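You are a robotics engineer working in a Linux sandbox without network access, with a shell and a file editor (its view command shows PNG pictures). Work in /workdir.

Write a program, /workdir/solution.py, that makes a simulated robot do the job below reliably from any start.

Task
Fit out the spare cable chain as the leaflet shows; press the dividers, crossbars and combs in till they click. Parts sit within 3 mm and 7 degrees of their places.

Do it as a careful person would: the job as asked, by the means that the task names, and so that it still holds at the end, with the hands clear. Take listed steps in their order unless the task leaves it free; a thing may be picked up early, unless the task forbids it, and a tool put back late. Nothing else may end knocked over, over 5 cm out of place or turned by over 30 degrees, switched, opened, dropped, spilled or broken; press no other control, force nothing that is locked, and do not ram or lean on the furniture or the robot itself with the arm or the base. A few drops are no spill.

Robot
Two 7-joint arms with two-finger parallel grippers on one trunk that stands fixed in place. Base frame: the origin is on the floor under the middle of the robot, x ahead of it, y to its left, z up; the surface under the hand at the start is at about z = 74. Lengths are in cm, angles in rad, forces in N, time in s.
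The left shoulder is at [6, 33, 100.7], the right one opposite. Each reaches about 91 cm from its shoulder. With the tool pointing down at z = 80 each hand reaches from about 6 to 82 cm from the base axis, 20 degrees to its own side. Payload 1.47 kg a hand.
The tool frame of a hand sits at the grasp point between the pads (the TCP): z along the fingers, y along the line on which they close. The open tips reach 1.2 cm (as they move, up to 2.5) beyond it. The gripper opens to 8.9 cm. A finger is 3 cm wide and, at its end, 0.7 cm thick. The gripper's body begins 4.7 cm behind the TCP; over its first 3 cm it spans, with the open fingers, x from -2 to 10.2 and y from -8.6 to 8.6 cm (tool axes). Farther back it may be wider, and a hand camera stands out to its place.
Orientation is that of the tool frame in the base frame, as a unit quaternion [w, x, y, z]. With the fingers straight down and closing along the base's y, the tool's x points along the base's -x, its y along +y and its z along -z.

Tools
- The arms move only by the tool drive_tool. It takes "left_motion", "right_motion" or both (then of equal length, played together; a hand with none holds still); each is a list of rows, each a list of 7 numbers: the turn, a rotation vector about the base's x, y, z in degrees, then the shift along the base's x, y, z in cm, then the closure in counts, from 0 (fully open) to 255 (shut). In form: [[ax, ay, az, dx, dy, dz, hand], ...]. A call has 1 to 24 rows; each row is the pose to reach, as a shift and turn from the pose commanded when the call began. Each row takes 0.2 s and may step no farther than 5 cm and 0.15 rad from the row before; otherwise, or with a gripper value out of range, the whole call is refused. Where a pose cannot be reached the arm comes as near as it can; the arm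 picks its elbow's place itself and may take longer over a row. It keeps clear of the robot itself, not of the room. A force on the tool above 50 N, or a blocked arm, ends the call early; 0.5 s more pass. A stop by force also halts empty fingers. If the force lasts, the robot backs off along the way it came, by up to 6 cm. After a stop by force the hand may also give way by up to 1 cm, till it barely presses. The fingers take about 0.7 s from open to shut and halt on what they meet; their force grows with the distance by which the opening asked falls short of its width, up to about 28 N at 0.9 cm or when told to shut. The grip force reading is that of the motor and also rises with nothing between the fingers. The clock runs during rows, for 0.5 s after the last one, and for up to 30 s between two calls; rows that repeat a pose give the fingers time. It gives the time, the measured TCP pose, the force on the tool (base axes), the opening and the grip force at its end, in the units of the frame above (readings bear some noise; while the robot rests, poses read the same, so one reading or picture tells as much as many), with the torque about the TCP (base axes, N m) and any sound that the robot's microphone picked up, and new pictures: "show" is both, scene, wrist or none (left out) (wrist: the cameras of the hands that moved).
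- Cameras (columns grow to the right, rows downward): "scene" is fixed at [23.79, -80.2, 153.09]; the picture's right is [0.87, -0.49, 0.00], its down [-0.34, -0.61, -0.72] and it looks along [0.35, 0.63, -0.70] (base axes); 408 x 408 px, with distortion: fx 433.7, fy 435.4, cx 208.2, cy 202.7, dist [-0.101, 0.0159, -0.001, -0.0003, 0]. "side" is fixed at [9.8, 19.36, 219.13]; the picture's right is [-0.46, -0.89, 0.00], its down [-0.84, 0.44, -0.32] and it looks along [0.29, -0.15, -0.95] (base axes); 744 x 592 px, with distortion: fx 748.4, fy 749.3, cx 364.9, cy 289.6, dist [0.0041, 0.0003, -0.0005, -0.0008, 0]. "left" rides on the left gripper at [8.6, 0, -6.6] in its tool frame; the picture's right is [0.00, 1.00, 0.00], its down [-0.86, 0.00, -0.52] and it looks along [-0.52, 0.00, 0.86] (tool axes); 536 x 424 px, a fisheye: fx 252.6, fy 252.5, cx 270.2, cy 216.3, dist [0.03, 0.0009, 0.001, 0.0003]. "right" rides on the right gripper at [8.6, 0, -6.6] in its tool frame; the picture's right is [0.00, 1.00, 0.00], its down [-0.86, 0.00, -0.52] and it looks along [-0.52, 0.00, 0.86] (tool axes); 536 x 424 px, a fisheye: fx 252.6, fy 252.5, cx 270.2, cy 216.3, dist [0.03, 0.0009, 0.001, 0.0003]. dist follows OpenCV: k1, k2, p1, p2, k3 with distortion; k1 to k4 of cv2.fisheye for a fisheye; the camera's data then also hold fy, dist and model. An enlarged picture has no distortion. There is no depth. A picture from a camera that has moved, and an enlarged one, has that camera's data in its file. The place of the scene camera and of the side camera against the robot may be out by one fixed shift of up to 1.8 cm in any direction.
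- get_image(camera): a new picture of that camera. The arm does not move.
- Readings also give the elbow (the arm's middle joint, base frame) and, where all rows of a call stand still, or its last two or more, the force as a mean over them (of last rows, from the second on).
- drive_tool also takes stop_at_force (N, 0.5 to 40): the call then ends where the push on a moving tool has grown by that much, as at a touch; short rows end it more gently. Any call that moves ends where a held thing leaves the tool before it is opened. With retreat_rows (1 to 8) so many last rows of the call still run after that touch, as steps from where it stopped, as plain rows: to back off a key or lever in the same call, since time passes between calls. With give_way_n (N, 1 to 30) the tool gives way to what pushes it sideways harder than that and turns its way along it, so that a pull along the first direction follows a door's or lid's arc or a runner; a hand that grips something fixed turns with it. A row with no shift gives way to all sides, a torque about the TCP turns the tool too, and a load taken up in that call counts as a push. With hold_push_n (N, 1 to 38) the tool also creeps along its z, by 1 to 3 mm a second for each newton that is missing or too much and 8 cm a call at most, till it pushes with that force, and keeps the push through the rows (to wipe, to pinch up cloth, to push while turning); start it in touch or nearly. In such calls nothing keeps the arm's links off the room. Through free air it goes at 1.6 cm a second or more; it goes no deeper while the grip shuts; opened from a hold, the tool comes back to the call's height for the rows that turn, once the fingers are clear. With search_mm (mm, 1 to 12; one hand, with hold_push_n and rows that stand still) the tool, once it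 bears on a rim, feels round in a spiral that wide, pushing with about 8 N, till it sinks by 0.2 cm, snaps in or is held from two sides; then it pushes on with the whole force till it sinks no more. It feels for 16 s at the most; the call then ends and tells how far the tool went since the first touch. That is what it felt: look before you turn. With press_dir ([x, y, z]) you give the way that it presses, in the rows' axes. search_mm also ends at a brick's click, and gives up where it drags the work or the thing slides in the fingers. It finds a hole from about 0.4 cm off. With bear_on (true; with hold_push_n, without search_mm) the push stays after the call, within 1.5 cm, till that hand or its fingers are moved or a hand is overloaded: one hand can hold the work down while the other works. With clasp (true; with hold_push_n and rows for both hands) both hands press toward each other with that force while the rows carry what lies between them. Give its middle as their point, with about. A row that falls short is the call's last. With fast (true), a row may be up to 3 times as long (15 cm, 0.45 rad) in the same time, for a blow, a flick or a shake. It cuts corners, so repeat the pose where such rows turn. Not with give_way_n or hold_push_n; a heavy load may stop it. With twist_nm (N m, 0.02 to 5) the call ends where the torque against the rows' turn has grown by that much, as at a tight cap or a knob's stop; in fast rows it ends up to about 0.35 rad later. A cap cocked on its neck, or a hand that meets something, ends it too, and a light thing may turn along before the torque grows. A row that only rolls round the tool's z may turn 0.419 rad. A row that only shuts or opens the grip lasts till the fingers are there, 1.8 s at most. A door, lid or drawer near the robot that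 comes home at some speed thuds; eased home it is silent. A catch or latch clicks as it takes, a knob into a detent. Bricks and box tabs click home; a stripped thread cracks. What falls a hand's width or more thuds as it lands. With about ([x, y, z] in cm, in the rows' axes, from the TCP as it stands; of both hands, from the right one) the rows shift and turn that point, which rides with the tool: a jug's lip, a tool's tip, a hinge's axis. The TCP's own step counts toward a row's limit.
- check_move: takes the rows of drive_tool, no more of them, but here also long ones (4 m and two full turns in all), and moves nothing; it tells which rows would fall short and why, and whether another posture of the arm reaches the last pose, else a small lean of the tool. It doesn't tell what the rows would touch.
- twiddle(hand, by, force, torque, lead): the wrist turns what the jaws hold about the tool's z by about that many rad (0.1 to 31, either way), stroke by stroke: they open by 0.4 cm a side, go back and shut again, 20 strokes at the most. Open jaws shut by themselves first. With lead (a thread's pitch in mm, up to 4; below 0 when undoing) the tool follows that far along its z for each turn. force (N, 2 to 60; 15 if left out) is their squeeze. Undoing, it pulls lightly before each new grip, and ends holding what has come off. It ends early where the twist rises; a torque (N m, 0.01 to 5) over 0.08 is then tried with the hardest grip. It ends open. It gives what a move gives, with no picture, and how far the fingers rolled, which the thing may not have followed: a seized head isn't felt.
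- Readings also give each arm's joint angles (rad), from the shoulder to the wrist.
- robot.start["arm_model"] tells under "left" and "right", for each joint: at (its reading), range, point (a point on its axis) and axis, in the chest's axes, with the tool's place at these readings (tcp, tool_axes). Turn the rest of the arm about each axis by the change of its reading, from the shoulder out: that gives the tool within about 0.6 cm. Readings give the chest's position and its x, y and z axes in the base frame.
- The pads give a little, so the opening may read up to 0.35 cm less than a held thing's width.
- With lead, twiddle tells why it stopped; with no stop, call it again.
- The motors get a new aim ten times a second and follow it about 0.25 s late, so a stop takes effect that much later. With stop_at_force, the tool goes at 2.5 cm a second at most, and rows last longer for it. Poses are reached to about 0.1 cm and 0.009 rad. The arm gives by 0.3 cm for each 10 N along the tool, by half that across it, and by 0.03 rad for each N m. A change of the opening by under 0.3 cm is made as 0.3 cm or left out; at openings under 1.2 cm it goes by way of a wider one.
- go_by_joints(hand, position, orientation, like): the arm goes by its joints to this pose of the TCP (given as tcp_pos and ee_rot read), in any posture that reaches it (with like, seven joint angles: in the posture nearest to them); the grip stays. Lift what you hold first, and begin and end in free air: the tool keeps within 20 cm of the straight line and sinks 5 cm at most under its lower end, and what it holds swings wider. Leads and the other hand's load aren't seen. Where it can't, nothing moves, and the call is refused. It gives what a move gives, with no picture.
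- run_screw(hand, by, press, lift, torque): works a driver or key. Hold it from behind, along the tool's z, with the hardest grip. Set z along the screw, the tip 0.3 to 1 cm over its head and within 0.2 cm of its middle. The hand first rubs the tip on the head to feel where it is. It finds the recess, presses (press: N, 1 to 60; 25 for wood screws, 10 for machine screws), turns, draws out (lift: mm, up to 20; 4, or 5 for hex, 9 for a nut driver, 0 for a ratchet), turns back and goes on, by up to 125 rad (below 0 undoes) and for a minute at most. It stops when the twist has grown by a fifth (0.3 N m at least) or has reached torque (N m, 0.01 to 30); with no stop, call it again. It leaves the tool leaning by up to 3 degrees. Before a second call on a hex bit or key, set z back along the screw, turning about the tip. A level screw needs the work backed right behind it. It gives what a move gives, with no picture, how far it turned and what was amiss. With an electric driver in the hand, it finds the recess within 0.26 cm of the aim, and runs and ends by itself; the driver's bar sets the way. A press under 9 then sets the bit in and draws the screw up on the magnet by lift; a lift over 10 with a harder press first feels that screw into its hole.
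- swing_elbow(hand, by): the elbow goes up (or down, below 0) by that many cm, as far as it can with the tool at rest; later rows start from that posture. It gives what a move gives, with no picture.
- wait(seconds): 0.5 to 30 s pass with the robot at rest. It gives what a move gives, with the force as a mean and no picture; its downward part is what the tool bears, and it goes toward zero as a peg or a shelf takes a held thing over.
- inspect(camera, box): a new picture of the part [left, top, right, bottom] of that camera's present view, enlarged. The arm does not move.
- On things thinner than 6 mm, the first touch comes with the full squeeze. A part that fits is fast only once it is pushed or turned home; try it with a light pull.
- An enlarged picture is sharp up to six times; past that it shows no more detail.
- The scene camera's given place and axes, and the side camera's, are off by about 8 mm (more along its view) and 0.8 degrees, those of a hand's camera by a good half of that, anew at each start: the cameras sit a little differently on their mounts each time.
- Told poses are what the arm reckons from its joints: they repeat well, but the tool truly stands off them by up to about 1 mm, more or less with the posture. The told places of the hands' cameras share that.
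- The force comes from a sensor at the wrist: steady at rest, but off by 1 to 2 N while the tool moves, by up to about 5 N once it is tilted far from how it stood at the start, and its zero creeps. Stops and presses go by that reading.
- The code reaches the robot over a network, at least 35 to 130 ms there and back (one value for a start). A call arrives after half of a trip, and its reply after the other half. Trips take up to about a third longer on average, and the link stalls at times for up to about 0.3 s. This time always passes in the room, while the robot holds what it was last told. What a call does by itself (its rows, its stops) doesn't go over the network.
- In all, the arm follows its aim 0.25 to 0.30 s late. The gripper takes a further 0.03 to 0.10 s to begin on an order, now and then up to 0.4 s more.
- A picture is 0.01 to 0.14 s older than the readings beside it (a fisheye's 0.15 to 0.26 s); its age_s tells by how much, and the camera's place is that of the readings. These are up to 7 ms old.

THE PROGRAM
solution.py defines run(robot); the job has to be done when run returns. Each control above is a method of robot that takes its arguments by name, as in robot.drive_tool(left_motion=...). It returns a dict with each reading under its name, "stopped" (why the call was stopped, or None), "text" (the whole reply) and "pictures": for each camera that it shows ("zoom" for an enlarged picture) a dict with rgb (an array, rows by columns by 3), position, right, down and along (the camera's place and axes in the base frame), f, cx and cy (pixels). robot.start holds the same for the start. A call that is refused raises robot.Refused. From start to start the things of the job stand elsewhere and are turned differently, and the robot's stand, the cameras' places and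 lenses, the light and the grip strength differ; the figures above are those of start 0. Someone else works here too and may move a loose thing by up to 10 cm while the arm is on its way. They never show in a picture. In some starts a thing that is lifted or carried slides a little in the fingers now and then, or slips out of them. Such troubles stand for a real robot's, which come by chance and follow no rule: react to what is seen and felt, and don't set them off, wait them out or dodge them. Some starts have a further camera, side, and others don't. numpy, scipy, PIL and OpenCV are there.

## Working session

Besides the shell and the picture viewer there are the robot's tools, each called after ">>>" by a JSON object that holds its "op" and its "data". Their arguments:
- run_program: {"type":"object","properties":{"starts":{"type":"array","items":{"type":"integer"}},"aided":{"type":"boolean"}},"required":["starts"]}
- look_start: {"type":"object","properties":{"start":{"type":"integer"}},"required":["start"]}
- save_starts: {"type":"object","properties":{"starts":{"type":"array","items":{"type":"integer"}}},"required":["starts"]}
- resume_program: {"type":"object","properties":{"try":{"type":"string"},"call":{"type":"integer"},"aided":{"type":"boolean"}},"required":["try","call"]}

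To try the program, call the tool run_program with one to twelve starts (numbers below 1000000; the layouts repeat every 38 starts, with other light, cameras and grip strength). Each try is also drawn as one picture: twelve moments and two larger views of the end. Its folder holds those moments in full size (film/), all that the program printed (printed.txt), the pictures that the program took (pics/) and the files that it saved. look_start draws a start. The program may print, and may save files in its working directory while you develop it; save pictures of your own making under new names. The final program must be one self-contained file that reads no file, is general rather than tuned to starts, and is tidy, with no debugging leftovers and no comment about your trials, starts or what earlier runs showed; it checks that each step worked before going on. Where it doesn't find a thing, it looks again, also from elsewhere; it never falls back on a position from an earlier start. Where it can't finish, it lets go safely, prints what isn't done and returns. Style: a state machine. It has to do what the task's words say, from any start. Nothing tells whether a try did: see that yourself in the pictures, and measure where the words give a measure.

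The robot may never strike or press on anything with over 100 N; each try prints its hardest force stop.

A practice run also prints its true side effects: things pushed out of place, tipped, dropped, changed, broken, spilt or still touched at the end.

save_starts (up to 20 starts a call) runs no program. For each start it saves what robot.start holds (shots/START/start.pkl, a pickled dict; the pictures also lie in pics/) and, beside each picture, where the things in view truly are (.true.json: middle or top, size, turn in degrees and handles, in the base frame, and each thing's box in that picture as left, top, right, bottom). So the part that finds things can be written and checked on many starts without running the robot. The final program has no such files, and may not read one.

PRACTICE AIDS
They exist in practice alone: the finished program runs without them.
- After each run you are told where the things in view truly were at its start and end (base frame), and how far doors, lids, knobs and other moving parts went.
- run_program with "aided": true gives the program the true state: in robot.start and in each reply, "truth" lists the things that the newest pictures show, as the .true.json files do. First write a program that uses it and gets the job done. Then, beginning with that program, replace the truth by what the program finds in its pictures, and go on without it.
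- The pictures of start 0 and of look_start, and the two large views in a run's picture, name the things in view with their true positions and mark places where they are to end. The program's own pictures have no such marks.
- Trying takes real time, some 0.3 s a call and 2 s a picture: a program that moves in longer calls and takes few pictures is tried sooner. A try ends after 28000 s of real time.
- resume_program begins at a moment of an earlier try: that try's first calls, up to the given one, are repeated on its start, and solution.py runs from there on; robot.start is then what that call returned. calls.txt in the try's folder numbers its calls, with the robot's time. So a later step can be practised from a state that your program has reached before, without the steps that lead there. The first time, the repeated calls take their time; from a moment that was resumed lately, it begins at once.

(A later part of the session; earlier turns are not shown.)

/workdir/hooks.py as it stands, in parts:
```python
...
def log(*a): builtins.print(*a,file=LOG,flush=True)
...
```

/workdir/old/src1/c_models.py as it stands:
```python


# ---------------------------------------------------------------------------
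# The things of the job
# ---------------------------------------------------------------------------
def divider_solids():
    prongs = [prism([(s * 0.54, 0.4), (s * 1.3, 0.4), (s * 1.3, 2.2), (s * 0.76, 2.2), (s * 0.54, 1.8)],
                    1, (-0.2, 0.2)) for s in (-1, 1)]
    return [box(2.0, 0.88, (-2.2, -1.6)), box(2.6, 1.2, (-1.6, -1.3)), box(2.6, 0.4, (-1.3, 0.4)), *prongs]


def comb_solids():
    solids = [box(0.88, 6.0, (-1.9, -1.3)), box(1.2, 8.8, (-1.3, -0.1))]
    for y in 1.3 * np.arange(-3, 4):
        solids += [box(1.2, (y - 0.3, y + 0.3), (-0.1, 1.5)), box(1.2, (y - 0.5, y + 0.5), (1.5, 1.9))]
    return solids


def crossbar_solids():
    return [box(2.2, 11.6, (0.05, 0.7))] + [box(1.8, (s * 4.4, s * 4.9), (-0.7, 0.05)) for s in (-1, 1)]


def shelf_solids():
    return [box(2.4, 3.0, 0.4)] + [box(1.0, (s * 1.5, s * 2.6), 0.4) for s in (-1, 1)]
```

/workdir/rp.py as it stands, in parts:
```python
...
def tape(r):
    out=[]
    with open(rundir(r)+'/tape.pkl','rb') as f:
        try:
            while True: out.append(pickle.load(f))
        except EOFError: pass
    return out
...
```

```bash
cd /workdir; grep -n "heard" runs/017_start13/log.txt | sed 's/drive.*\] F/F/' | cut -c1-250; cat > t.py <<'EOF'
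exec(open('rp.py').read())
last=None
for n,t,r in tape(17):
    if isinstance(r,str): continue
    d=[(u['centre'],u['tilt']) for u in r.get('truth') or [] if u['name']=='chain divider' and abs(u['centre'][0]-56.5)<3 and abs(u['centre'][1]-6.2)<1 and u['centre'][2]<77.5]
    if len(d)==2 and sorted(d)!=last: last=sorted(d); log(n,last)
EOF
python t.py
```

```text
119:#123 146 F [0.1, 0.0, 0.3] w 0.38 25.7 stopped in row 1 (right hand): it sank and bears again, or is held from two sides; the commanded pose is now the measured one the right tool went since the first touch: [-0.16, -0.17, -0.13] heard: snap
193:#182 220 F [9.6, -5.2, 15.1] w 0.38 25.2  heard: snap
290:#262 312 F [2.6, -3.2, 14.5] w 0.0 22.6  heard: snap
4095:#3306 3993 F [3.4, 0.9, -0.8] w 0.38 26.2 stopped in row 1 (right hand): it sank and bears again, or is held from two sides; the commanded pose is now the measured one the right tool went since the first touch: [0.01, -0.03, -0.12] heard: snap
4149:#3347 4053 F [-0.1, 3.9, 5.7] w 2.42 27.8  the right tool went since the first touch: [0.22, -0.22, 0.17] heard: pop, pop
4583:#3708 4463 go_by r 0  [56.07, -6.22, 88.86] F [0.4, -0.2, -0.5] w 0.0 22.2 stopped (right hand): the held thing left the tool; the commanded pose is now the measured one heard: thud
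178 [([54.7, 6.2, 76.9], 0), ([58.3, 6.2, 76.8], 0)]
182 [([54.7, 6.2, 76.8], 1), ([58.3, 6.2, 76.8], 0)]
183 [([54.7, 6.2, 76.8], 0), ([58.3, 6.2, 76.8], 0)]
3347 [([54.6, 6.0, 77.0], 6), ([58.4, 6.1, 77.0], 4)]
3348 [([54.7, 5.9, 77.1], 14), ([58.4, 5.9, 77.1], 13)]
3349 [([54.7, 6.2, 76.9], 0), ([58.3, 6.1, 77.3], 8)]
3350 [([54.7, 6.2, 76.9], 0), ([58.3, 6.2, 76.9], 0)]
```

```bash
cd /workdir && wc -l src/*.py && cat src/a_base.py src/b_shape.py src/c_models.py
```

```text
    97 src/a_base.py
   151 src/b_shape.py
   132 src/c_models.py
   356 src/d_view.py
   353 src/e_world.py
   250 src/f_arm.py
   424 src/g_plan.py
   398 src/h_job.py
  2161 total
"""Fit out the spare cable chain: four dividers, two shelves, five crossbars, two combs.

The hand cameras are calibrated on their own fingers and survey the table. Parts are located by
fitting their edges to the pictures, grasps are planned against a height map, and a part that
does not lie as it has to go in is passed from one hand to the other. A state machine (Job)
leads each part through look, pick, pass, set, press and check.
"""
import itertools
from functools import cached_property, lru_cache

import cv2
import numpy as np
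from scipy import ndimage
from scipy.spatial import ConvexHull
from scipy.spatial.transform import Rotation

# ---------------------------------------------------------------------------
# Poses are 4 x 4 matrices (or stacks of them) in the base frame; lengths are in cm.
# ---------------------------------------------------------------------------
HANDS = ("left", "right")
X, Y, Z = np.eye(3)
RANDOM = np.random.default_rng(0)


def unit(v):
    v = np.asarray(v, float)
    return v / np.maximum(np.linalg.norm(v, axis=-1, keepdims=True), 1e-12)


def pose(rot=np.eye(3), pos=np.zeros(3)):
    rot, pos = np.asarray(rot), np.asarray(pos)
    T = np.zeros(np.broadcast_shapes(rot.shape[:-2], pos.shape[:-1]) + (4, 4))
    T[..., :3, :3], T[..., :3, 3], T[..., 3, 3] = rot, pos, 1
    return T


def shift(*pos):
    return pose(pos=np.hstack(pos))


def twist(v):
    """The pose of a rotation vector v[:3] (rad) and a shift v[3:]."""
    v = np.array(v, float)
    return pose(Rotation.from_rotvec(v[..., :3]).as_matrix(), v[..., 3:])


def untwist(T):
    return np.concatenate([Rotation.from_matrix(T[..., :3, :3]).as_rotvec(), T[..., :3, 3]], -1)


def turn(axis, degrees):
    return pose(Rotation.from_rotvec(np.radians(degrees)[..., None] * unit(axis)).as_matrix())


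def inverse(T):
    R = np.swapaxes(T[..., :3, :3], -1, -2)
    return pose(R, -(R @ T[..., :3, 3:])[..., 0])


def apply(T, points):
    moved = np.asarray(points, float) @ np.swapaxes(T[..., :3, :3], -1, -2)
    return moved + (T[:3, 3] if T.ndim == 2 else T[:, None, :3, 3])


def frame(z, y, pos=np.zeros(3)):
    """The pose whose z axis is z and whose y axis is as near y as can be."""
    z = unit(z)
    x = unit(np.cross(y, z))
    return pose(np.stack(np.broadcast_arrays(x, np.cross(z, x), z), -1), pos)


def gap(A, B):
    """Distance (cm) and angle (degrees) between two poses."""
    v = untwist(inverse(A) @ B)
    return np.linalg.norm(v[..., 3:], axis=-1), np.degrees(np.linalg.norm(v[..., :3], axis=-1))


def blend(A, B, share):
    """The pose (or poses) that share of the way from A to B."""
    share = np.asarray(share, float)[..., None]
    v = Rotation.from_matrix(B[:3, :3] @ A[:3, :3].T).as_rotvec()
    return pose(Rotation.from_rotvec(v * share).as_matrix() @ A[:3, :3], A[:3, 3] + share * (B - A)[:3, 3])


def angle(a, b):
    return np.degrees(np.arccos(np.clip((unit(a) * unit(b)).sum(-1), -1, 1)))


def scatter(T, spread, count):
    """T itself and random poses round it; spread holds six deviations in T's own frame."""
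    steps = RANDOM.normal(size=(count, 6)) * spread
    steps[0] = 0
    return T @ twist(steps)


DOWN = turn(Y, 180)
HALF_TURN = turn(Z, 180)


# ---------------------------------------------------------------------------
# Shapes: unions of convex solids
# ---------------------------------------------------------------------------
def box(xs, ys, zs):
    """Corners of a box; a single number stands for a width about zero."""
    spans = [s if np.ndim(s) else (-s / 2, s / 2) for s in (xs, ys, zs)]
    return np.array(list(itertools.product(*spans)), float)


def prism(outline, axis, span):
    return np.array([np.insert(p, axis, s) for p in np.array(outline, float) for s in span])


def faces_of(corners):
    planes = ConvexHull(corners).equations
    return planes[np.unique(np.round(planes, 5) + 0.0, axis=0, return_index=True)[1]]


def sphere_points(count):
    k = np.arange(count) + 0.5
    z, turned = 1 - 2 * k / count, np.pi * (1 + 5 ** 0.5) * k
    return np.c_[np.sqrt(1 - z * z) * np.cos(turned), np.sqrt(1 - z * z) * np.sin(turned), z]


SIGHTS = sphere_points(200)


class Shape:
    """A rigid body. spacing: the distance of the sample points on its edges; rounding: their radius;
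    alike: the turns that leave it as it was."""

    def __init__(self, solids, spacing=0.15, rounding=0.0, faces=None, alike=(np.eye(4), HALF_TURN)):
        self.solids, self.spacing, self.rounding, self.alike = solids, spacing, rounding, np.array(alike)
        self.faces = faces or [faces_of(s) for s in solids]
        self.planes = np.vstack(self.faces)
        self.first = np.cumsum([0] + [len(f) for f in self.faces[:-1]])
        self.corners = np.vstack(solids)
        self.radius = np.linalg.norm(self.corners, axis=1).max()

    @staticmethod
    def joined(members, spacing=0.15):
        """One shape of several (shape, pose) pairs."""
        return Shape([apply(T, s) for shape, T in members for s in shape.solids], spacing,
                     faces=[f @ inverse(T) for shape, T in members for f in shape.faces])

    @cached_property
    def middle(self):
        """The centre of mass, roughly."""
        return np.average([s.mean(0) for s in self.solids], 0, [ConvexHull(s).volume for s in self.solids])

    def distance(self, points):
        """A lower bound of the signed distance to the body."""
        d = self.planes[:, :3] @ np.asarray(points).T + self.planes[:, 3:]
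        return np.maximum.reduceat(d, self.first).min(0)

    def hides(self, eye, points, slack=0.03):
        """Which points the body hides from the eye (all in the body's frame)."""
        line = points - eye
        length = np.linalg.norm(line, axis=1)
        start = (self.planes[:, :3] @ eye + self.planes[:, 3] + 0.005)[:, None].astype(np.float32)
        rate = (self.planes[:, :3] @ (line / length[:, None]).T).astype(np.float32)
        rate[np.abs(rate) < 1e-9] = 1e-9
        cross = -start / rate
        enter = np.maximum.reduceat(np.where(rate < 0, cross, 0), self.first)
        leave = np.minimum.reduceat(np.where(rate > 0, cross, np.inf), self.first)
        return ((enter < leave) & (enter < length - slack)).any(0)

    @cached_property
    def edges(self):
        """Rows of point, tangent and the two faces' normals along the body's outer edges."""
        rows = []
        for corners, faces in zip(self.solids, self.faces):
            on = np.abs(corners @ faces[:, :3].T + faces[:, 3]) < 1e-5
            for i, j in np.argwhere(np.triu(on.T.astype(int) @ on, 1) >= 2):
                ends = corners[on[:, i] & on[:, j]]
                line = ends[-1] - ends[0]
                count = max(1, round(np.linalg.norm(line) / self.spacing))
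                rows += [(ends[0] + line * (k + 0.5) / count, unit(line), faces[i, :3], faces[j, :3])
                         for k in range(count)]
        rows = np.array(rows)
        outer = [self.distance(rows[:, 0] + 0.004 * (u * rows[:, 2] + v * rows[:, 3])) > -1e-4
                 for u, v in ((1, 1), (1, -0.5), (-0.5, 1))]
        return rows[np.all(outer, axis=0)]

    @lru_cache(maxsize=64)
    def skin(self, spacing):
        """Points on the body's surface, no farther apart than about spacing."""
        points = [self.corners]
        for corners, faces in zip(self.solids, self.faces):
            for face in faces:
                rim = corners[np.abs(corners @ face[:3] + face[3]) < 1e-5]
                local = frame(face[:3], rim[1] - rim[0], rim[0])
                flat = apply(inverse(local), rim)
                axes = [np.linspace(a, b, int(np.ceil((b - a) / spacing - 1e-6)) + 1)
                        for a, b in zip(flat.min(0)[:2], flat.max(0)[:2])]
                grid = apply(local, np.stack(np.meshgrid(*axes, [0.0]), -1).reshape(-1, 3))
                points.append(grid[(grid @ faces[:, :3].T + faces[:, 3]).max(1) < 1e-4])
        points = np.vstack(points)
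        points = points[np.unique(np.round(points * 2 / spacing), axis=0, return_index=True)[1]]
        return points[self.distance(points) > -1e-3]

    def seen_edges(self, eye, choose=None):
        """Points, tangents and outward directions of the edges that the eye sees, and which of
        them are outlines. choose picks among the points before the hidden ones are sorted out."""
        point, tangent, side_a, side_b = self.edges.transpose(1, 0, 2)
        sight = unit(eye - point)
        a, b = (sight * side_a).sum(1) > 0, (sight * side_b).sum(1) > 0
        sharp = (side_a * side_b).sum(1) < 0.85
        seen = np.flatnonzero(((a != b) | (a & sharp)) & (np.abs((sight * tangent).sum(1)) < 0.96))
        if choose:
            seen = seen[choose(point[seen])]
        seen = seen[~self.hides(eye, point[seen])]
        outline = (a != b)[seen]
        middle = unit(side_a[seen] + side_b[seen])
        across = unit(np.cross(tangent[seen], sight[seen]))
        across *= np.sign((across * middle).sum(1, keepdims=True) + 1e-9)
        inset = self.rounding * sharp[seen, None] * (np.where(outline[:, None], across, middle) - 2 ** 0.5 * middle)
        return point[seen] + inset, tangent[seen], across, outline

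    @cached_property
    def aspects(self):
        """For each of the SIGHTS a few seen edge points with their tangents, and points on the seen faces."""
        skin = self.skin(self.radius / 12)
        edges, faces = [], []
        for sight in SIGHTS:
            points, tangents, _, outline = self.seen_edges((28 + self.radius) * sight, lambda p: evenly(len(p), 240))
            weight = np.cumsum(np.where(outline, 1, 0.4) * np.linalg.norm(np.cross(tangents, sight), axis=1))
            chosen = np.searchsorted(weight, (np.arange(56) + 0.5) / 56 * weight[-1])
            edges.append(np.stack([points[chosen], tangents[chosen]], 1))
            faces.append(skin[np.random.default_rng(len(faces)).choice(len(skin), 24)] * 0.92)
        return np.array(edges, np.float32), np.array(faces, np.float32)


def evenly(count, limit):
    return np.linspace(0, count - 1, min(count, limit)).astype(int)


def paint(canvas, corners, slopes):
    """Raise the canvas, inside the hull of the corners (pixels), to the least of the affine slopes."""
    low = np.maximum(np.floor(corners.min(0)).astype(int), 0)
    high = np.minimum(np.ceil(corners.max(0)).astype(int) + 1, canvas.shape[::-1])
    if (high <= low).any() or not len(slopes):
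        return
    mask = np.zeros((high - low)[::-1], np.uint8)
    cv2.fillConvexPoly(mask, cv2.convexHull(np.round((corners - low) * 16).astype(np.int32)), 1, shift=4)
    u, v = (np.arange(a, b, dtype=np.float32) for a, b in zip(low, high))
    a, b, c = slopes.astype(np.float32).T[:, :, None, None]
    part = canvas[low[1]:high[1], low[0]:high[0]]
    np.maximum(part, (a * u + (b * v[:, None] + c)).min(0), out=part, where=mask > 0)


# ---------------------------------------------------------------------------
# The things of the job, and the gripper
# ---------------------------------------------------------------------------
PITCH = 6.2         # of the chain's links, which follow one another along its y axis
FLOOR = 1.2         # top of the links' floor bars over the table
COMB_Y = 18.75      # of the slots in the end brackets
DIVIDER_X = 1.8     # of the slots in the floor bars


def divider_solids():
    prongs = [prism([(s * 0.54, 0.4), (s * 1.3, 0.4), (s * 1.3, 2.2), (s * 0.76, 2.2), (s * 0.54, 1.8)],
                    1, (-0.2, 0.2)) for s in (-1, 1)]
    return [box(2.0, 0.88, (-2.2, -1.6)), box(2.6, 1.2, (-1.6, -1.3)), box(2.6, 0.4, (-1.3, 0.4)), *prongs]


def comb_solids():
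    solids = [box(0.88, 6.0, (-1.9, -1.3)), box(1.2, 8.8, (-1.3, -0.1))]
    for y in 1.3 * np.arange(-3, 4):
        solids += [box(1.2, (y - 0.3, y + 0.3), (-0.1, 1.5)), box(1.2, (y - 0.5, y + 0.5), (1.5, 1.9))]
    return solids


def crossbar_solids():
    return [box(2.2, 11.6, (0.0, 0.7))] + [box(1.8, (s * 4.4, s * 4.9), (-0.7, 0.0)) for s in (-1, 1)]


def shelf_solids():
    return [box(2.4, 3.0, 0.4)] + [box(1.0, (s * 1.5, s * 2.6), 0.4) for s in (-1, 1)]


def slab(xs, ys, zs, columns=(), rows=()):
    """A slab with a hole wherever one of the columns (from x, to x) crosses one of the rows."""
    x, y = [xs[0], *np.ravel(columns), xs[1]], [ys[0], *np.ravel(rows), ys[1]]
    return ([box(xs, y[k:k + 2], zs) for k in range(0, len(y), 2)]
            + [box(x[k:k + 2], row, zs) for row in rows for k in range(0, len(x), 2)])


def spans(middles, length):
    return [(m - length / 2, m + length / 2) for m in middles]


def chain_floor():
    solids = [box(14.8, 42, (0, 0.4))]
    for y in (-COMB_Y, *PITCH * np.arange(-2, 3), COMB_Y):
        slots = {PITCH: (spans((-DIVIDER_X, DIVIDER_X), 1.0), spans([y], 2.1)),
                 COMB_Y: (spans([0], 6.12), spans([y], 1.0))}.get(abs(y), ())
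        solids += slab((-5, 5), (y - 1.6, y + 1.6), (0.41, FLOOR), *slots)
    return solids


def chain_walls():
    solids = []
    for side in (-1, 1):
        x = (side * 5.0, side * 5.8)
        for y in PITCH * np.arange(-2, 3):
            solids.append(box(x, (y - 1.18, y + 1.18), (0.4, 5.1)))
        for y in PITCH * np.arange(-1.5, 2):
            solids.append(box(x, (y - 1.92, y + 1.92), (0.4, 5.8)))
        for s in (-1, 1):
            outline = [(13.58, 0.4), (20.35, 0.4), (20.35, 2.5), (17.45, 5.8), (13.58, 5.8)]
            solids.append(prism([(s * y, z) for y, z in outline], 0, x))
    return solids


def divider_holder_solids():
    ribs = [box((s * 2.8, s * 3.85), (3.5, 10.1), (0.87, 1.9)) for s in (-1, 1)]
    pockets = slab((-7.5, 7.5), (-10.5, 2.2), (0.87, 1.6), spans((-3.3, 3.3), 2.2), spans((-7.5, -1.0), 1.05))
    return [box(15, 21, (0, 0.87)), *pockets, *ribs]


def rounded(half, front, back, radius, both):
    """Outline (x, z) of a plate with round corners at its front, or at both ends."""
    t = np.linspace(0, np.pi / 2, 5)
    side = list(zip(half - radius * (1 - np.sin(t)), front - radius * (1 - np.cos(t))))
    side += [(x, front + back - z) for x, z in side[::-1]] if both else [(half, back)]
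    return side + [(-x, z) for x, z in side[::-1]]


DIVIDER = Shape(divider_solids(), 0.1, 0.05)
COMB = Shape(comb_solids(), 0.15, 0.05)
CROSSBAR = Shape(crossbar_solids(), 0.15, 0.06)
SHELF = Shape(shelf_solids(), 0.1, 0.04, alike=(np.eye(4), HALF_TURN, turn(X, 180), turn(Y, 180)))
CHAIN_FLOOR = Shape(chain_floor(), 0.2, 0.03)
CHAIN_WALLS = Shape(chain_walls())
DIVIDER_HOLDER = Shape(divider_holder_solids(), 0.3, 0.03)
COMB_HOLDER = Shape([box(27, 5, (0, 1.0)),
                     *slab((-13.5, 13.5), (-2.5, 2.5), (1.0, 1.7), spans((-7, 7), 6.2), spans([0], 1.05))], 0.3, 0.03)
FINGER_TIP = Shape([prism(rounded(1.47, -0.12, -3.86, 0.29, True), 1, (0, 0.2)),
                    prism(rounded(1.59, 0, -3.99, 0.38, False), 1, (0.2, 0.7))])
LEAFLET = Shape([box(19.3, 42, (0, 0.4)),
                 prism([(-9.65, 0.4), (9.25, 26.5), (9.65, 26.2), (-9.1, 0.4)], 1, (-21, 21))], 0.5)

OPEN = 8.89         # the gripper's widest opening
PER_COUNT = 0.035   # and how much it closes for each count
MOUNT = frame([-0.517, 0, 0.856], [-0.856, 0, -0.517], [8.6, 0, -6.6])      # of a hand's camera, as built
PALM = Shape([box(4.6, 10.4, (-8, -4.6)), prism([(-2.3, -5), (2.3, -5), (3.7, -15), (-3.7, -15)], 1, (-5.2, 5.2)),
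              box((-5.6, 0), 3.4, (-12, -8.3)),
              np.vstack([apply(MOUNT, box(3.2, 3.2, (-3.0, 0.1))), box((2, 4), 3.2, (-15, -11))]),
              prism(5 * np.c_[np.cos(np.arange(8) * np.pi / 4), np.sin(np.arange(8) * np.pi / 4)], 2, (-30, -15))])


def tip_of(opening):
    """How far the finger tips reach beyond the TCP."""
    return np.sqrt(30.25 - (opening / 2 - 0.9) ** 2) - 2.984


@lru_cache(maxsize=32)
def finger_tips(opening):
    side = shift(0, opening / 2, tip_of(opening))
    lean = turn(Y, -0.14)
    return Shape.joined([(FINGER_TIP, lean @ side), (FINGER_TIP, lean @ HALF_TURN @ side)], 0.08)


@lru_cache(maxsize=64)
def fingers(opening):
    """Both fingers with their links."""
    y, z = opening / 2, tip_of(opening)
    knee = np.array([5.35, -3.9]) + opening * np.array([0.365, -0.3])
    links = [(y + 0.5, z - 3.9), (y + 1.7, z - 3.9), knee + [0, 0.5], knee - [0, 0.9], (5.2, -10), (1.4, -7.5)]
    side = [box(3.18, (y, y + 0.7), (z - 4, z - 0.38)),
            prism(rounded(1.59, z, z - 0.5, 0.38, False), 1, (y, y + 0.7)),
            box(1.58, (y + 0.7, y + 1.39), (z - 4, z - 1.14)),
            box(2.9, (y + 0.5, y + 1.7), (z - 5.1, z - 3.9)),
            prism([(y + 0.5, z - 4.5), (y + 1.7, z - 4.5), (2.6, -7.5), (1.4, -7.5)], 0, (-1.8, 1.8)),
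            prism(links, 0, (-0.8, 0.8))]
    return Shape(side + [apply(HALF_TURN, solid) for solid in side])


def gripper(T, opening):
    return [(fingers(round(opening, 1)), T), (PALM, T)]
```

```bash
cd /workdir && cat src/d_view.py
```

```text
# ---------------------------------------------------------------------------
# Pictures, and finding a shape's pose in them
# ---------------------------------------------------------------------------
EDGE_BINS = 12
COLOURS = {     # tests on log(red / green), log(blue / green) and green, each against the table's
    "blue": lambda r, b, g: (b > 0.4) & (b > -0.75 * r),
    "orange": lambda r, b, g: r > 0.43,
    "yellow": lambda r, b, g: (b < -0.7) & (r < 0.35),
    "wood": lambda r, b, g: (r > 0.13) & (r < 0.36) & (b < -0.19) & (b > -0.55),
    "grey": lambda r, b, g: (b - r > 0.05) & (b - r < 0.22) & (g > 0.36) & (g < 0.92),
    "black": lambda r, b, g: (g < 0.36) & (np.abs(b - r) < 0.3),
}


def sample(image, pixels):
    pixels = pixels.astype(np.float32)
    return cv2.remap(image, pixels[..., 0], pixels[..., 1], cv2.INTER_LINEAR, borderMode=cv2.BORDER_REPLICATE)


def table_colour(pictures):
    pixels = np.vstack([rgb[::8, ::8].reshape(-1, 3) for rgb in pictures]).astype(float)
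    bright = pixels[pixels[:, 1] >= np.median(pixels[:, 1])]
    clear = bright[bright.max(1) <= max(250, np.percentile(bright.max(1), 10))]
    return np.median(clear / clear[:, 1:2], axis=0) * np.median(bright[:, 1])


class View:
    """An enlarged (hence undistorted) picture, the pose T of its camera, the known bodies, as
    (shape, pose) pairs, that hide parts of it, and the colour that the table has in it."""

    def __init__(self, rgb, f, centre, T, blockers=(), white=None):
        self.rgb, self.f, self.centre, self.T = rgb, f, np.array(centre, float), T
        self.blockers, self.white = list(blockers), white
        self.size = np.array(rgb.shape[1::-1])

    @property
    def eye(self):
        return self.T[:3, 3]

    def local(self, points):
        return (points - self.eye) @ self.T[:3, :3]

    def project(self, points):
        p = self.local(points)
        return self.f * p[..., :2] / np.maximum(p[..., 2:], 1e-3) + self.centre

    def scale(self, point):
        """Pixels per cm at that point."""
        return self.f / max(self.local(point)[2], 1.0)

    def on_plane(self, pixels, height):
        xy = (np.asarray(pixels, float) - self.centre) / self.f
        rays = np.concatenate([xy, np.ones_like(xy[..., :1])], -1) @ self.T[:3, :3].T
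        return self.eye + rays * (height - self.eye[2]) / np.minimum(rays[..., 2:], -1e-3)

    def holds(self, pixels, border=3):
        return ((pixels > border) & (pixels < self.size - 1 - border)).all(-1)

    def cut(self, point, radius, scale, blockers=()):
        """The part of the view round a point, at no more than scale pixels per cm, with further blockers."""
        middle, half = self.project(point), radius * self.scale(point)
        low, high = (np.clip(middle + s * half, 0, self.size).astype(int) for s in (-1, 1))
        ratio = min(1.0, scale / self.scale(point))
        if (high - low).min() * ratio < 12:
            return None
        return self.window(low, high, ratio, blockers)

    def window(self, low, high, ratio, blockers=()):
        rgb = self.rgb[low[1]:high[1], low[0]:high[0]]
        if ratio < 1:
            rgb = cv2.resize(rgb, None, fx=ratio, fy=ratio, interpolation=cv2.INTER_AREA)
        return View(rgb, self.f * ratio, (self.centre - low + 0.5) * ratio - 0.5, self.T,
                    [*self.blockers, *blockers], self.white)

    def reduced(self, ratio, blockers=()):
        return self.window(np.zeros(2, int), self.size, ratio, blockers)

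    @cached_property
    def hues(self):
        rgb = cv2.GaussianBlur(self.rgb.astype(np.float32), (0, 0), 1.0) / self.white.astype(np.float32)
        red, green, blue = np.moveaxis(np.log(rgb + 0.02), 2, 0)
        return red - green, blue - green, rgb[..., 1]

    def tint(self, colour):
        """Where the picture has that colour."""
        return COLOURS[colour](*self.hues).astype(np.float32)

    @cached_property
    def tone(self):
        return np.sqrt(self.rgb.astype(np.float32) + 4)

    @cached_property
    def nearness(self):
        """For each pixel one over the depth of the nearest blocker."""
        canvas = np.zeros(self.size[::-1], np.float32)
        for shape, T in self.blockers:
            T = inverse(self.T) @ T
            for corners, faces in zip(shape.solids, shape.faces):
                p = corners @ T[:3, :3].T + T[:3, 3]
                if p[:, 2].min() < 0.5:
                    continue
                pixels = self.f * p[:, :2] / p[:, 2:] + self.centre
                if (pixels.max(0) < 0).any() or (pixels.min(0) > self.size).any():
                    continue
                normals = faces[:, :3] @ T[:3, :3].T
                offsets = faces[:, 3] - normals @ T[:3, 3]
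                n = -normals[offsets > 1e-3] / offsets[offsets > 1e-3, None]
                paint(canvas, pixels, np.c_[n[:, :2] / self.f, n[:, 2] - n[:, :2] @ self.centre / self.f])
        return canvas

    def shows(self, points, slack=0.2):
        """Which points lie in the picture with no blocker in front of them."""
        pixels = self.project(points)
        u, v = np.moveaxis(np.clip(pixels + 0.5, 0, self.size - 1).astype(int), -1, 0)
        return self.holds(pixels) & (self.nearness[v, u] * (self.local(points)[..., 2] - slack) < 1)

    @cached_property
    def edge_maps(self):
        """For each direction of the normal, the distance (pixels) to the nearest such edge."""
        smooth = cv2.GaussianBlur(self.tone, (0, 0), 0.8)
        gx, gy = (cv2.Sobel(smooth, cv2.CV_32F, *order, scale=1 / 8) for order in ((1, 0), (0, 1)))
        xx, yy, xy = (gx * gx).sum(2), (gy * gy).sum(2), (gx * gy).sum(2)
        size, normal = np.sqrt(xx + yy), np.arctan2(2 * xy, xx - yy) / 2
        limit = 1000 * max(0.12, 3 * np.percentile(size, 30))
        dx, dy = ((1000 * size * f(normal)).astype(np.int16) for f in (np.cos, np.sin))
        edge = cv2.Canny(dx, dy, 0.7 * limit, 1.3 * limit, L2gradient=True) > 0
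        maps = []
        for k in range(EDGE_BINS):
            like = np.cos(2 * (normal - np.pi * k / EDGE_BINS)) > np.cos(2 * np.radians(20))
            maps.append(cv2.distanceTransform((~(edge & like)).astype(np.uint8), cv2.DIST_L2, 3))
        return np.minimum(maps, 200)


def edge_jacobian(f, R, points, local, normals):
    """How edge points (body frame; local: camera frame) move along their image normals as the
    body, turned by R against the camera, twists in its own frame."""
    depth = local[..., 2:]
    g = np.concatenate([normals, -(normals * local[..., :2]).sum(-1, keepdims=True) / depth], -1)
    g = (g * (f / depth)) @ R
    return np.concatenate([np.cross(points, g), g], -1)


def match(shape, poses, views, tolerance, tints, spread=None):
    """The merit of each of many poses: how well the shape's edges meet the pictures' edges, to
    within tolerance (cm), and how well it covers its colour. With spread, also the poses after
    one step toward these edges."""
    edges, faces = shape.aspects
    merit, H, g = 0, 0, 0
    for view, tint in zip(views, tints):
        T = (inverse(view.T) @ poses).astype(np.float32)
        R, Rt, t = T[:, :3, :3], T[:, :3, :3].transpose(0, 2, 1), T[:, None, :3, 3]
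        aspect = (-(t @ R)[:, 0] @ SIGHTS.T.astype(np.float32)).argmax(1)
        width, height = map(int, view.size)

        def cells(u, v):
            return np.clip(v, 0, height - 1).astype(np.int32) * width + np.clip(u, 0, width - 1).astype(np.int32)

        def place(points):
            local = points @ Rt + t
            u, v = (float(view.f) * local[..., k] / local[..., 2] + float(view.centre[k] + 0.5) for k in (0, 1))
            shown = (u > 1) & (v > 1) & (u < width - 1) & (v < height - 1)
            return local, u, v, shown & (view.nearness.take(cells(u, v)) * (local[..., 2] - 0.3) < 1)

        points = edges[aspect, :, 0]
        local, u, v, shown = place(points)
        along = edges[aspect, :, 1] @ Rt
        line = along[..., :2] * local[..., 2:] - local[..., :2] * along[..., 2:]
        normal = np.arctan2(-line[..., 0], line[..., 1])
        layer = np.round(normal * (EDGE_BINS / np.pi)).astype(np.int32) % EDGE_BINS * (width * height)
        miss = view.edge_maps.take(layer + cells(u, v))
        reach = np.maximum(tolerance * float(view.f) / t[..., 2], 1.2)
        hit = 1 / (1 + (miss / reach) ** 2)
        merit = merit + np.where(shown, hit, 0.45).mean(1)
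        if tint is not None:
            _, fu, fv, open_to_view = place(faces[aspect])
            merit = merit + 0.5 * (np.where(open_to_view, tint.take(cells(fu, fv)), 0.6).mean(1) - 1)
        if spread is not None:
            nu, nv = np.cos(normal), np.sin(normal)
            ahead, behind = (view.edge_maps.take(layer + cells(u + s * nu, v + s * nv)) for s in (1, -1))
            J = edge_jacobian(float(view.f), R, points, local, np.stack([nu, nv], -1))
            weighted = (J * (shown * hit ** 2 / reach ** 2)[..., None]).transpose(0, 2, 1)
            H, g = H + weighted @ J, g + weighted @ (miss * np.clip((behind - ahead) / 2, -1, 1))[..., None]
    if spread is None:
        return merit / len(views)
    step = np.linalg.solve(H + np.diag(0.5 / np.square(spread)), g)[..., 0]
    return merit / len(views), poses @ twist(1.3 * step)


def search(shape, guesses, views, spread, tints=None, keep=150, best=4, coarse=1.0):
    """The few unlike poses that match the views best, starting from many guesses; coarse scales
    the tolerances."""
    tints = tints or [None] * len(views)
    if len(guesses) > keep:
        merit = np.concatenate([match(shape, guesses[k:k + 1000], views, 0.25 * coarse, tints)
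                                for k in range(0, len(guesses), 1000)])
        guesses = guesses[np.argsort(-merit)[:keep]]
    for k, tolerance in enumerate((0.3, 0.3, 0.25, 0.2, 0.15, 0.15, 0.1, 0.1, 0.07, 0.07)):
        merit, guesses = match(shape, guesses, views, tolerance * coarse, tints, spread)
        if k in (4, 7):
            guesses = guesses[np.argsort(-merit)[:max(12, len(guesses) // 2)]]
    found = []
    for T in guesses[np.argsort(-match(shape, guesses, views, 0.06 * coarse, tints))]:
        if len(found) < best and all(apart(shape, T, other) > 0.2 * coarse for other in found):
            found.append(T)
    return found


def apart(shape, A, B):
    """How far the corners of a part lie apart in two poses, or in poses that look alike."""
    return np.linalg.norm(apply(A, shape.corners) - apply(B @ shape.alike, shape.corners), axis=2).max(1).min()


def colour_merit(shape, T, view, tint):
    """The share of the shape's outline that is filled with its colour, less the share of its rim that is."""
    inside = np.zeros(view.size[::-1], np.uint8)
    for corners in shape.solids:
        pixels = np.clip(view.project(apply(T, corners)), -1e4, 1e4)
        cv2.fillConvexPoly(inside, cv2.convexHull(np.round(pixels * 16).astype(np.int32)), 1, shift=4)
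    free = view.nearness * (view.local(T[:3, 3])[2] - 0.6) < 1
    core = cv2.erode(inside, np.ones((3, 3), np.uint8)) > 0
    rim = cv2.dilate(inside, np.ones((9, 9), np.uint8)) > cv2.dilate(inside, np.ones((3, 3), np.uint8))
    filled, spilt = (tint[part & free].sum() / max((part & free).sum(), 20) for part in (core, rim))
    return filled - spilt


def belief(T, spread, axes=np.eye(4)):
    """A prior on a pose: T, with six deviations that are given along some other frame's axes."""
    turned = np.kron(np.eye(2), axes[:3, :3].T @ T[:3, :3])
    return T, turned.T @ np.diag(1 / np.square(spread)) @ turned


def find_edges(view, pixels, normals, reach):
    """For each pixel the offset, along its normal, of the likeliest edge, and its strength."""
    step = max(0.5, reach / 12)
    along = np.arange(-np.ceil((reach + 3) / step), np.ceil((reach + 3) / step) + 1) * step
    tangents = normals[:, ::-1] * [1, -1]
    line = pixels[:, None] + normals[:, None] * along[:, None]
    profile = sum(sample(view.tone, line + tangents[:, None] * s) for s in (-1.6, 0, 1.6)) / 3
    sigma = max(0.9, 0.8 * step)
    slope = np.linalg.norm(ndimage.gaussian_filter1d(profile, sigma / step, axis=1, order=1), axis=2)
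    slope *= sigma / step
    left, mid, right = slope[:, :-2], slope[:, 1:-1], slope[:, 2:]
    near = np.exp(-0.5 * (along[1:-1] / (0.6 * reach)) ** 2) * (np.abs(along[1:-1]) <= reach)
    merit = (mid > left) * (mid >= right) * near * mid / (mid + 0.4)
    k, rows = merit.argmax(1), np.arange(len(pixels))
    left, mid, right = left[rows, k], mid[rows, k], right[rows, k]
    offset = along[k + 1] + step * 0.5 * (left - right) / np.minimum(left - 2 * mid + right, -1e-6)
    found = merit[rows, k] > 0
    return np.where(found, offset, 0), np.where(found, mid, 0)


def edge_samples(shape, T, view, limit=400):
    """Edge points (body frame) that the view should show, their image normals, and which are outlines."""
    def choose(points):
        shown = np.flatnonzero(view.shows(apply(T, points)))
        return shown[evenly(len(shown), limit)]

    points, tangents, _, outline = shape.seen_edges(apply(inverse(T), view.eye), choose)
    line = view.project(apply(T, points + 0.01 * tangents)) - view.project(apply(T, points))
    return points, unit(line)[:, ::-1] * [1, -1], outline


def best_shift(shape, T, views, spread, step):
    """T, shifted within about twice the spread (base axes) to where its edges meet most of the views' edges."""
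    grid = np.stack(np.meshgrid(*[step * np.arange(-n, n + 1) for n in np.round(2 * np.array(spread) / step)]), -1)
    grid = grid.reshape(-1, 1, 3)
    merit, total = np.zeros(len(grid)), 20
    for view in views:
        points, normals, _ = edge_samples(shape, T, view, 200)
        if len(points):
            layer = np.round(np.arctan2(normals[:, 1], normals[:, 0]) * EDGE_BINS / np.pi).astype(int) % EDGE_BINS
            points = apply(T, points)
            u, v = np.moveaxis(np.clip(view.project(points + grid) + 0.5, 0, view.size - 1).astype(int), -1, 0)
            reach = max(1.0, 0.6 * step * view.scale(points.mean(0)))
            merit += (1 / (1 + (view.edge_maps[layer, v, u] / reach) ** 2)).sum(1)
            total += len(points)
    return shift(grid[np.argmax(merit / total - 0.01 * ((grid[:, 0] / spread) ** 2).sum(1)), 0]) @ T


class Fit:
    """A body's pose T, the share of its edges that the pictures confirm, and the number of edge points seen."""

    def __init__(self, T, score, count, information):
        self.T, self.score, self.count, self.information = T, score, count, information


def fit_edges(shapes, T, views, reaches, prior, play=0.0):
    """Refine a pose on the views. shapes: the body, or one for each view; reaches: search widths
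    (cm) of the rounds; prior: a belief; play: how far (cm) each view may sit off its place."""
    shapes = shapes if isinstance(shapes, list) else [shapes] * len(views)
    centre, firmness = prior
    n = 6 + 2 * len(views)
    slide = np.zeros((len(views), 2))
    for k, reach in enumerate(reaches):
        if k < 2:
            samples = [edge_samples(shape, T, view) for shape, view in zip(shapes, views)]
        seen = []
        for view, (points, normals, outline), moved in zip(views, samples, slide):
            if len(points) < 8:
                seen.append(None)
                continue
            scale = view.scale(apply(T, points).mean(0))
            pixels = view.project(apply(T, points)) + moved
            width = max(2.0, reach * scale)
            offset, strength = find_edges(view, pixels, normals, width)
            seen.append((pixels + normals * offset[:, None], strength, scale, width))
        for _ in range(3):
            H, g = np.zeros((n, n)), np.zeros(n)
            good = total = 0
            for j, (view, (points, normals, outline), data) in enumerate(zip(views, samples, seen)):
                own = slice(6 + 2 * j, 8 + 2 * j)
                stiffness = 1 / (play * data[2] + 1e-3) ** 2 if data else 1.0
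                H[own, own] += stiffness * np.eye(2)
                g[own] -= stiffness * slide[j]
                if not data:
                    continue
                target, strength, scale, width = data
                world, worth = apply(T, points), np.where(outline, 1, 0.4)
                miss = ((target - view.project(world) - slide[j]) * normals).sum(1)
                J = np.zeros((len(miss), n))
                J[:, :6] = edge_jacobian(view.f, view.T[:3, :3].T @ T[:3, :3], points, view.local(world), normals)
                J[:, own] = normals
                sigma = 0.3 * width
                w = worth * (strength / (strength + 0.25) / (1 + (miss / sigma) ** 2) / (2 * sigma)) ** 2
                w *= min(1.0, 60 / worth.sum())
                H += J.T @ (J * w[:, None])
                g += J.T @ (w * miss)
                hit = np.exp(-0.5 * (miss / max(0.8, 0.03 * scale)) ** 2) * np.minimum(strength / 0.15, 1)
                good, total = good + hit @ worth, total + worth.sum()
            information = H[:6, :6] - H[:6, 6:] @ np.linalg.solve(H[6:, 6:], H[6:, :6])
            H[:6, :6] += firmness
            g[:6] -= firmness @ untwist(inverse(centre) @ T)
            step = np.linalg.solve(H, g)
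            T = T @ twist(step[:6])
            slide += step[6:].reshape(-1, 2)
    return Fit(T, good / max(total, 30), total, information)


def calibrate(views, openings):
    """The true mount of a hand's camera, from views of its fingers at several openings, or None."""
    shapes = [finger_tips(opening) for opening in openings]
    grid = np.stack(np.meshgrid(*[np.arange(-1.5, 1.51, 0.12)] * 3), -1).reshape(-1, 3)
    contrast = np.zeros(len(grid))
    for view, shape in zip(views, shapes):
        points, _, across, outline = shape.seen_edges(view.eye)
        rim = np.flatnonzero(outline & (points[:, 2] > -1))
        grey = view.rgb.mean(2)
        dark = cv2.GaussianBlur((grey < 0.45 * np.percentile(grey, 85)).astype(np.float32), (0, 0), 4)
        for k in rim[evenly(len(rim), 40)]:
            inside, outside = (sample(dark, view.project(points[k] + s * across[k] + grid[None])) for s in (-0.1, 0.1))
            contrast += (inside - outside)[0]
    fit = fit_edges(shapes, shift(grid[contrast.argmax()]), views, (0.15, 0.1, 0.06, 0.04, 0.03, 0.02, 0.02),
                    belief(np.eye(4), [0.03] * 3 + [2.0] * 3))
    return inverse(fit.T) @ MOUNT if fit.score > 0.4 else None
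```

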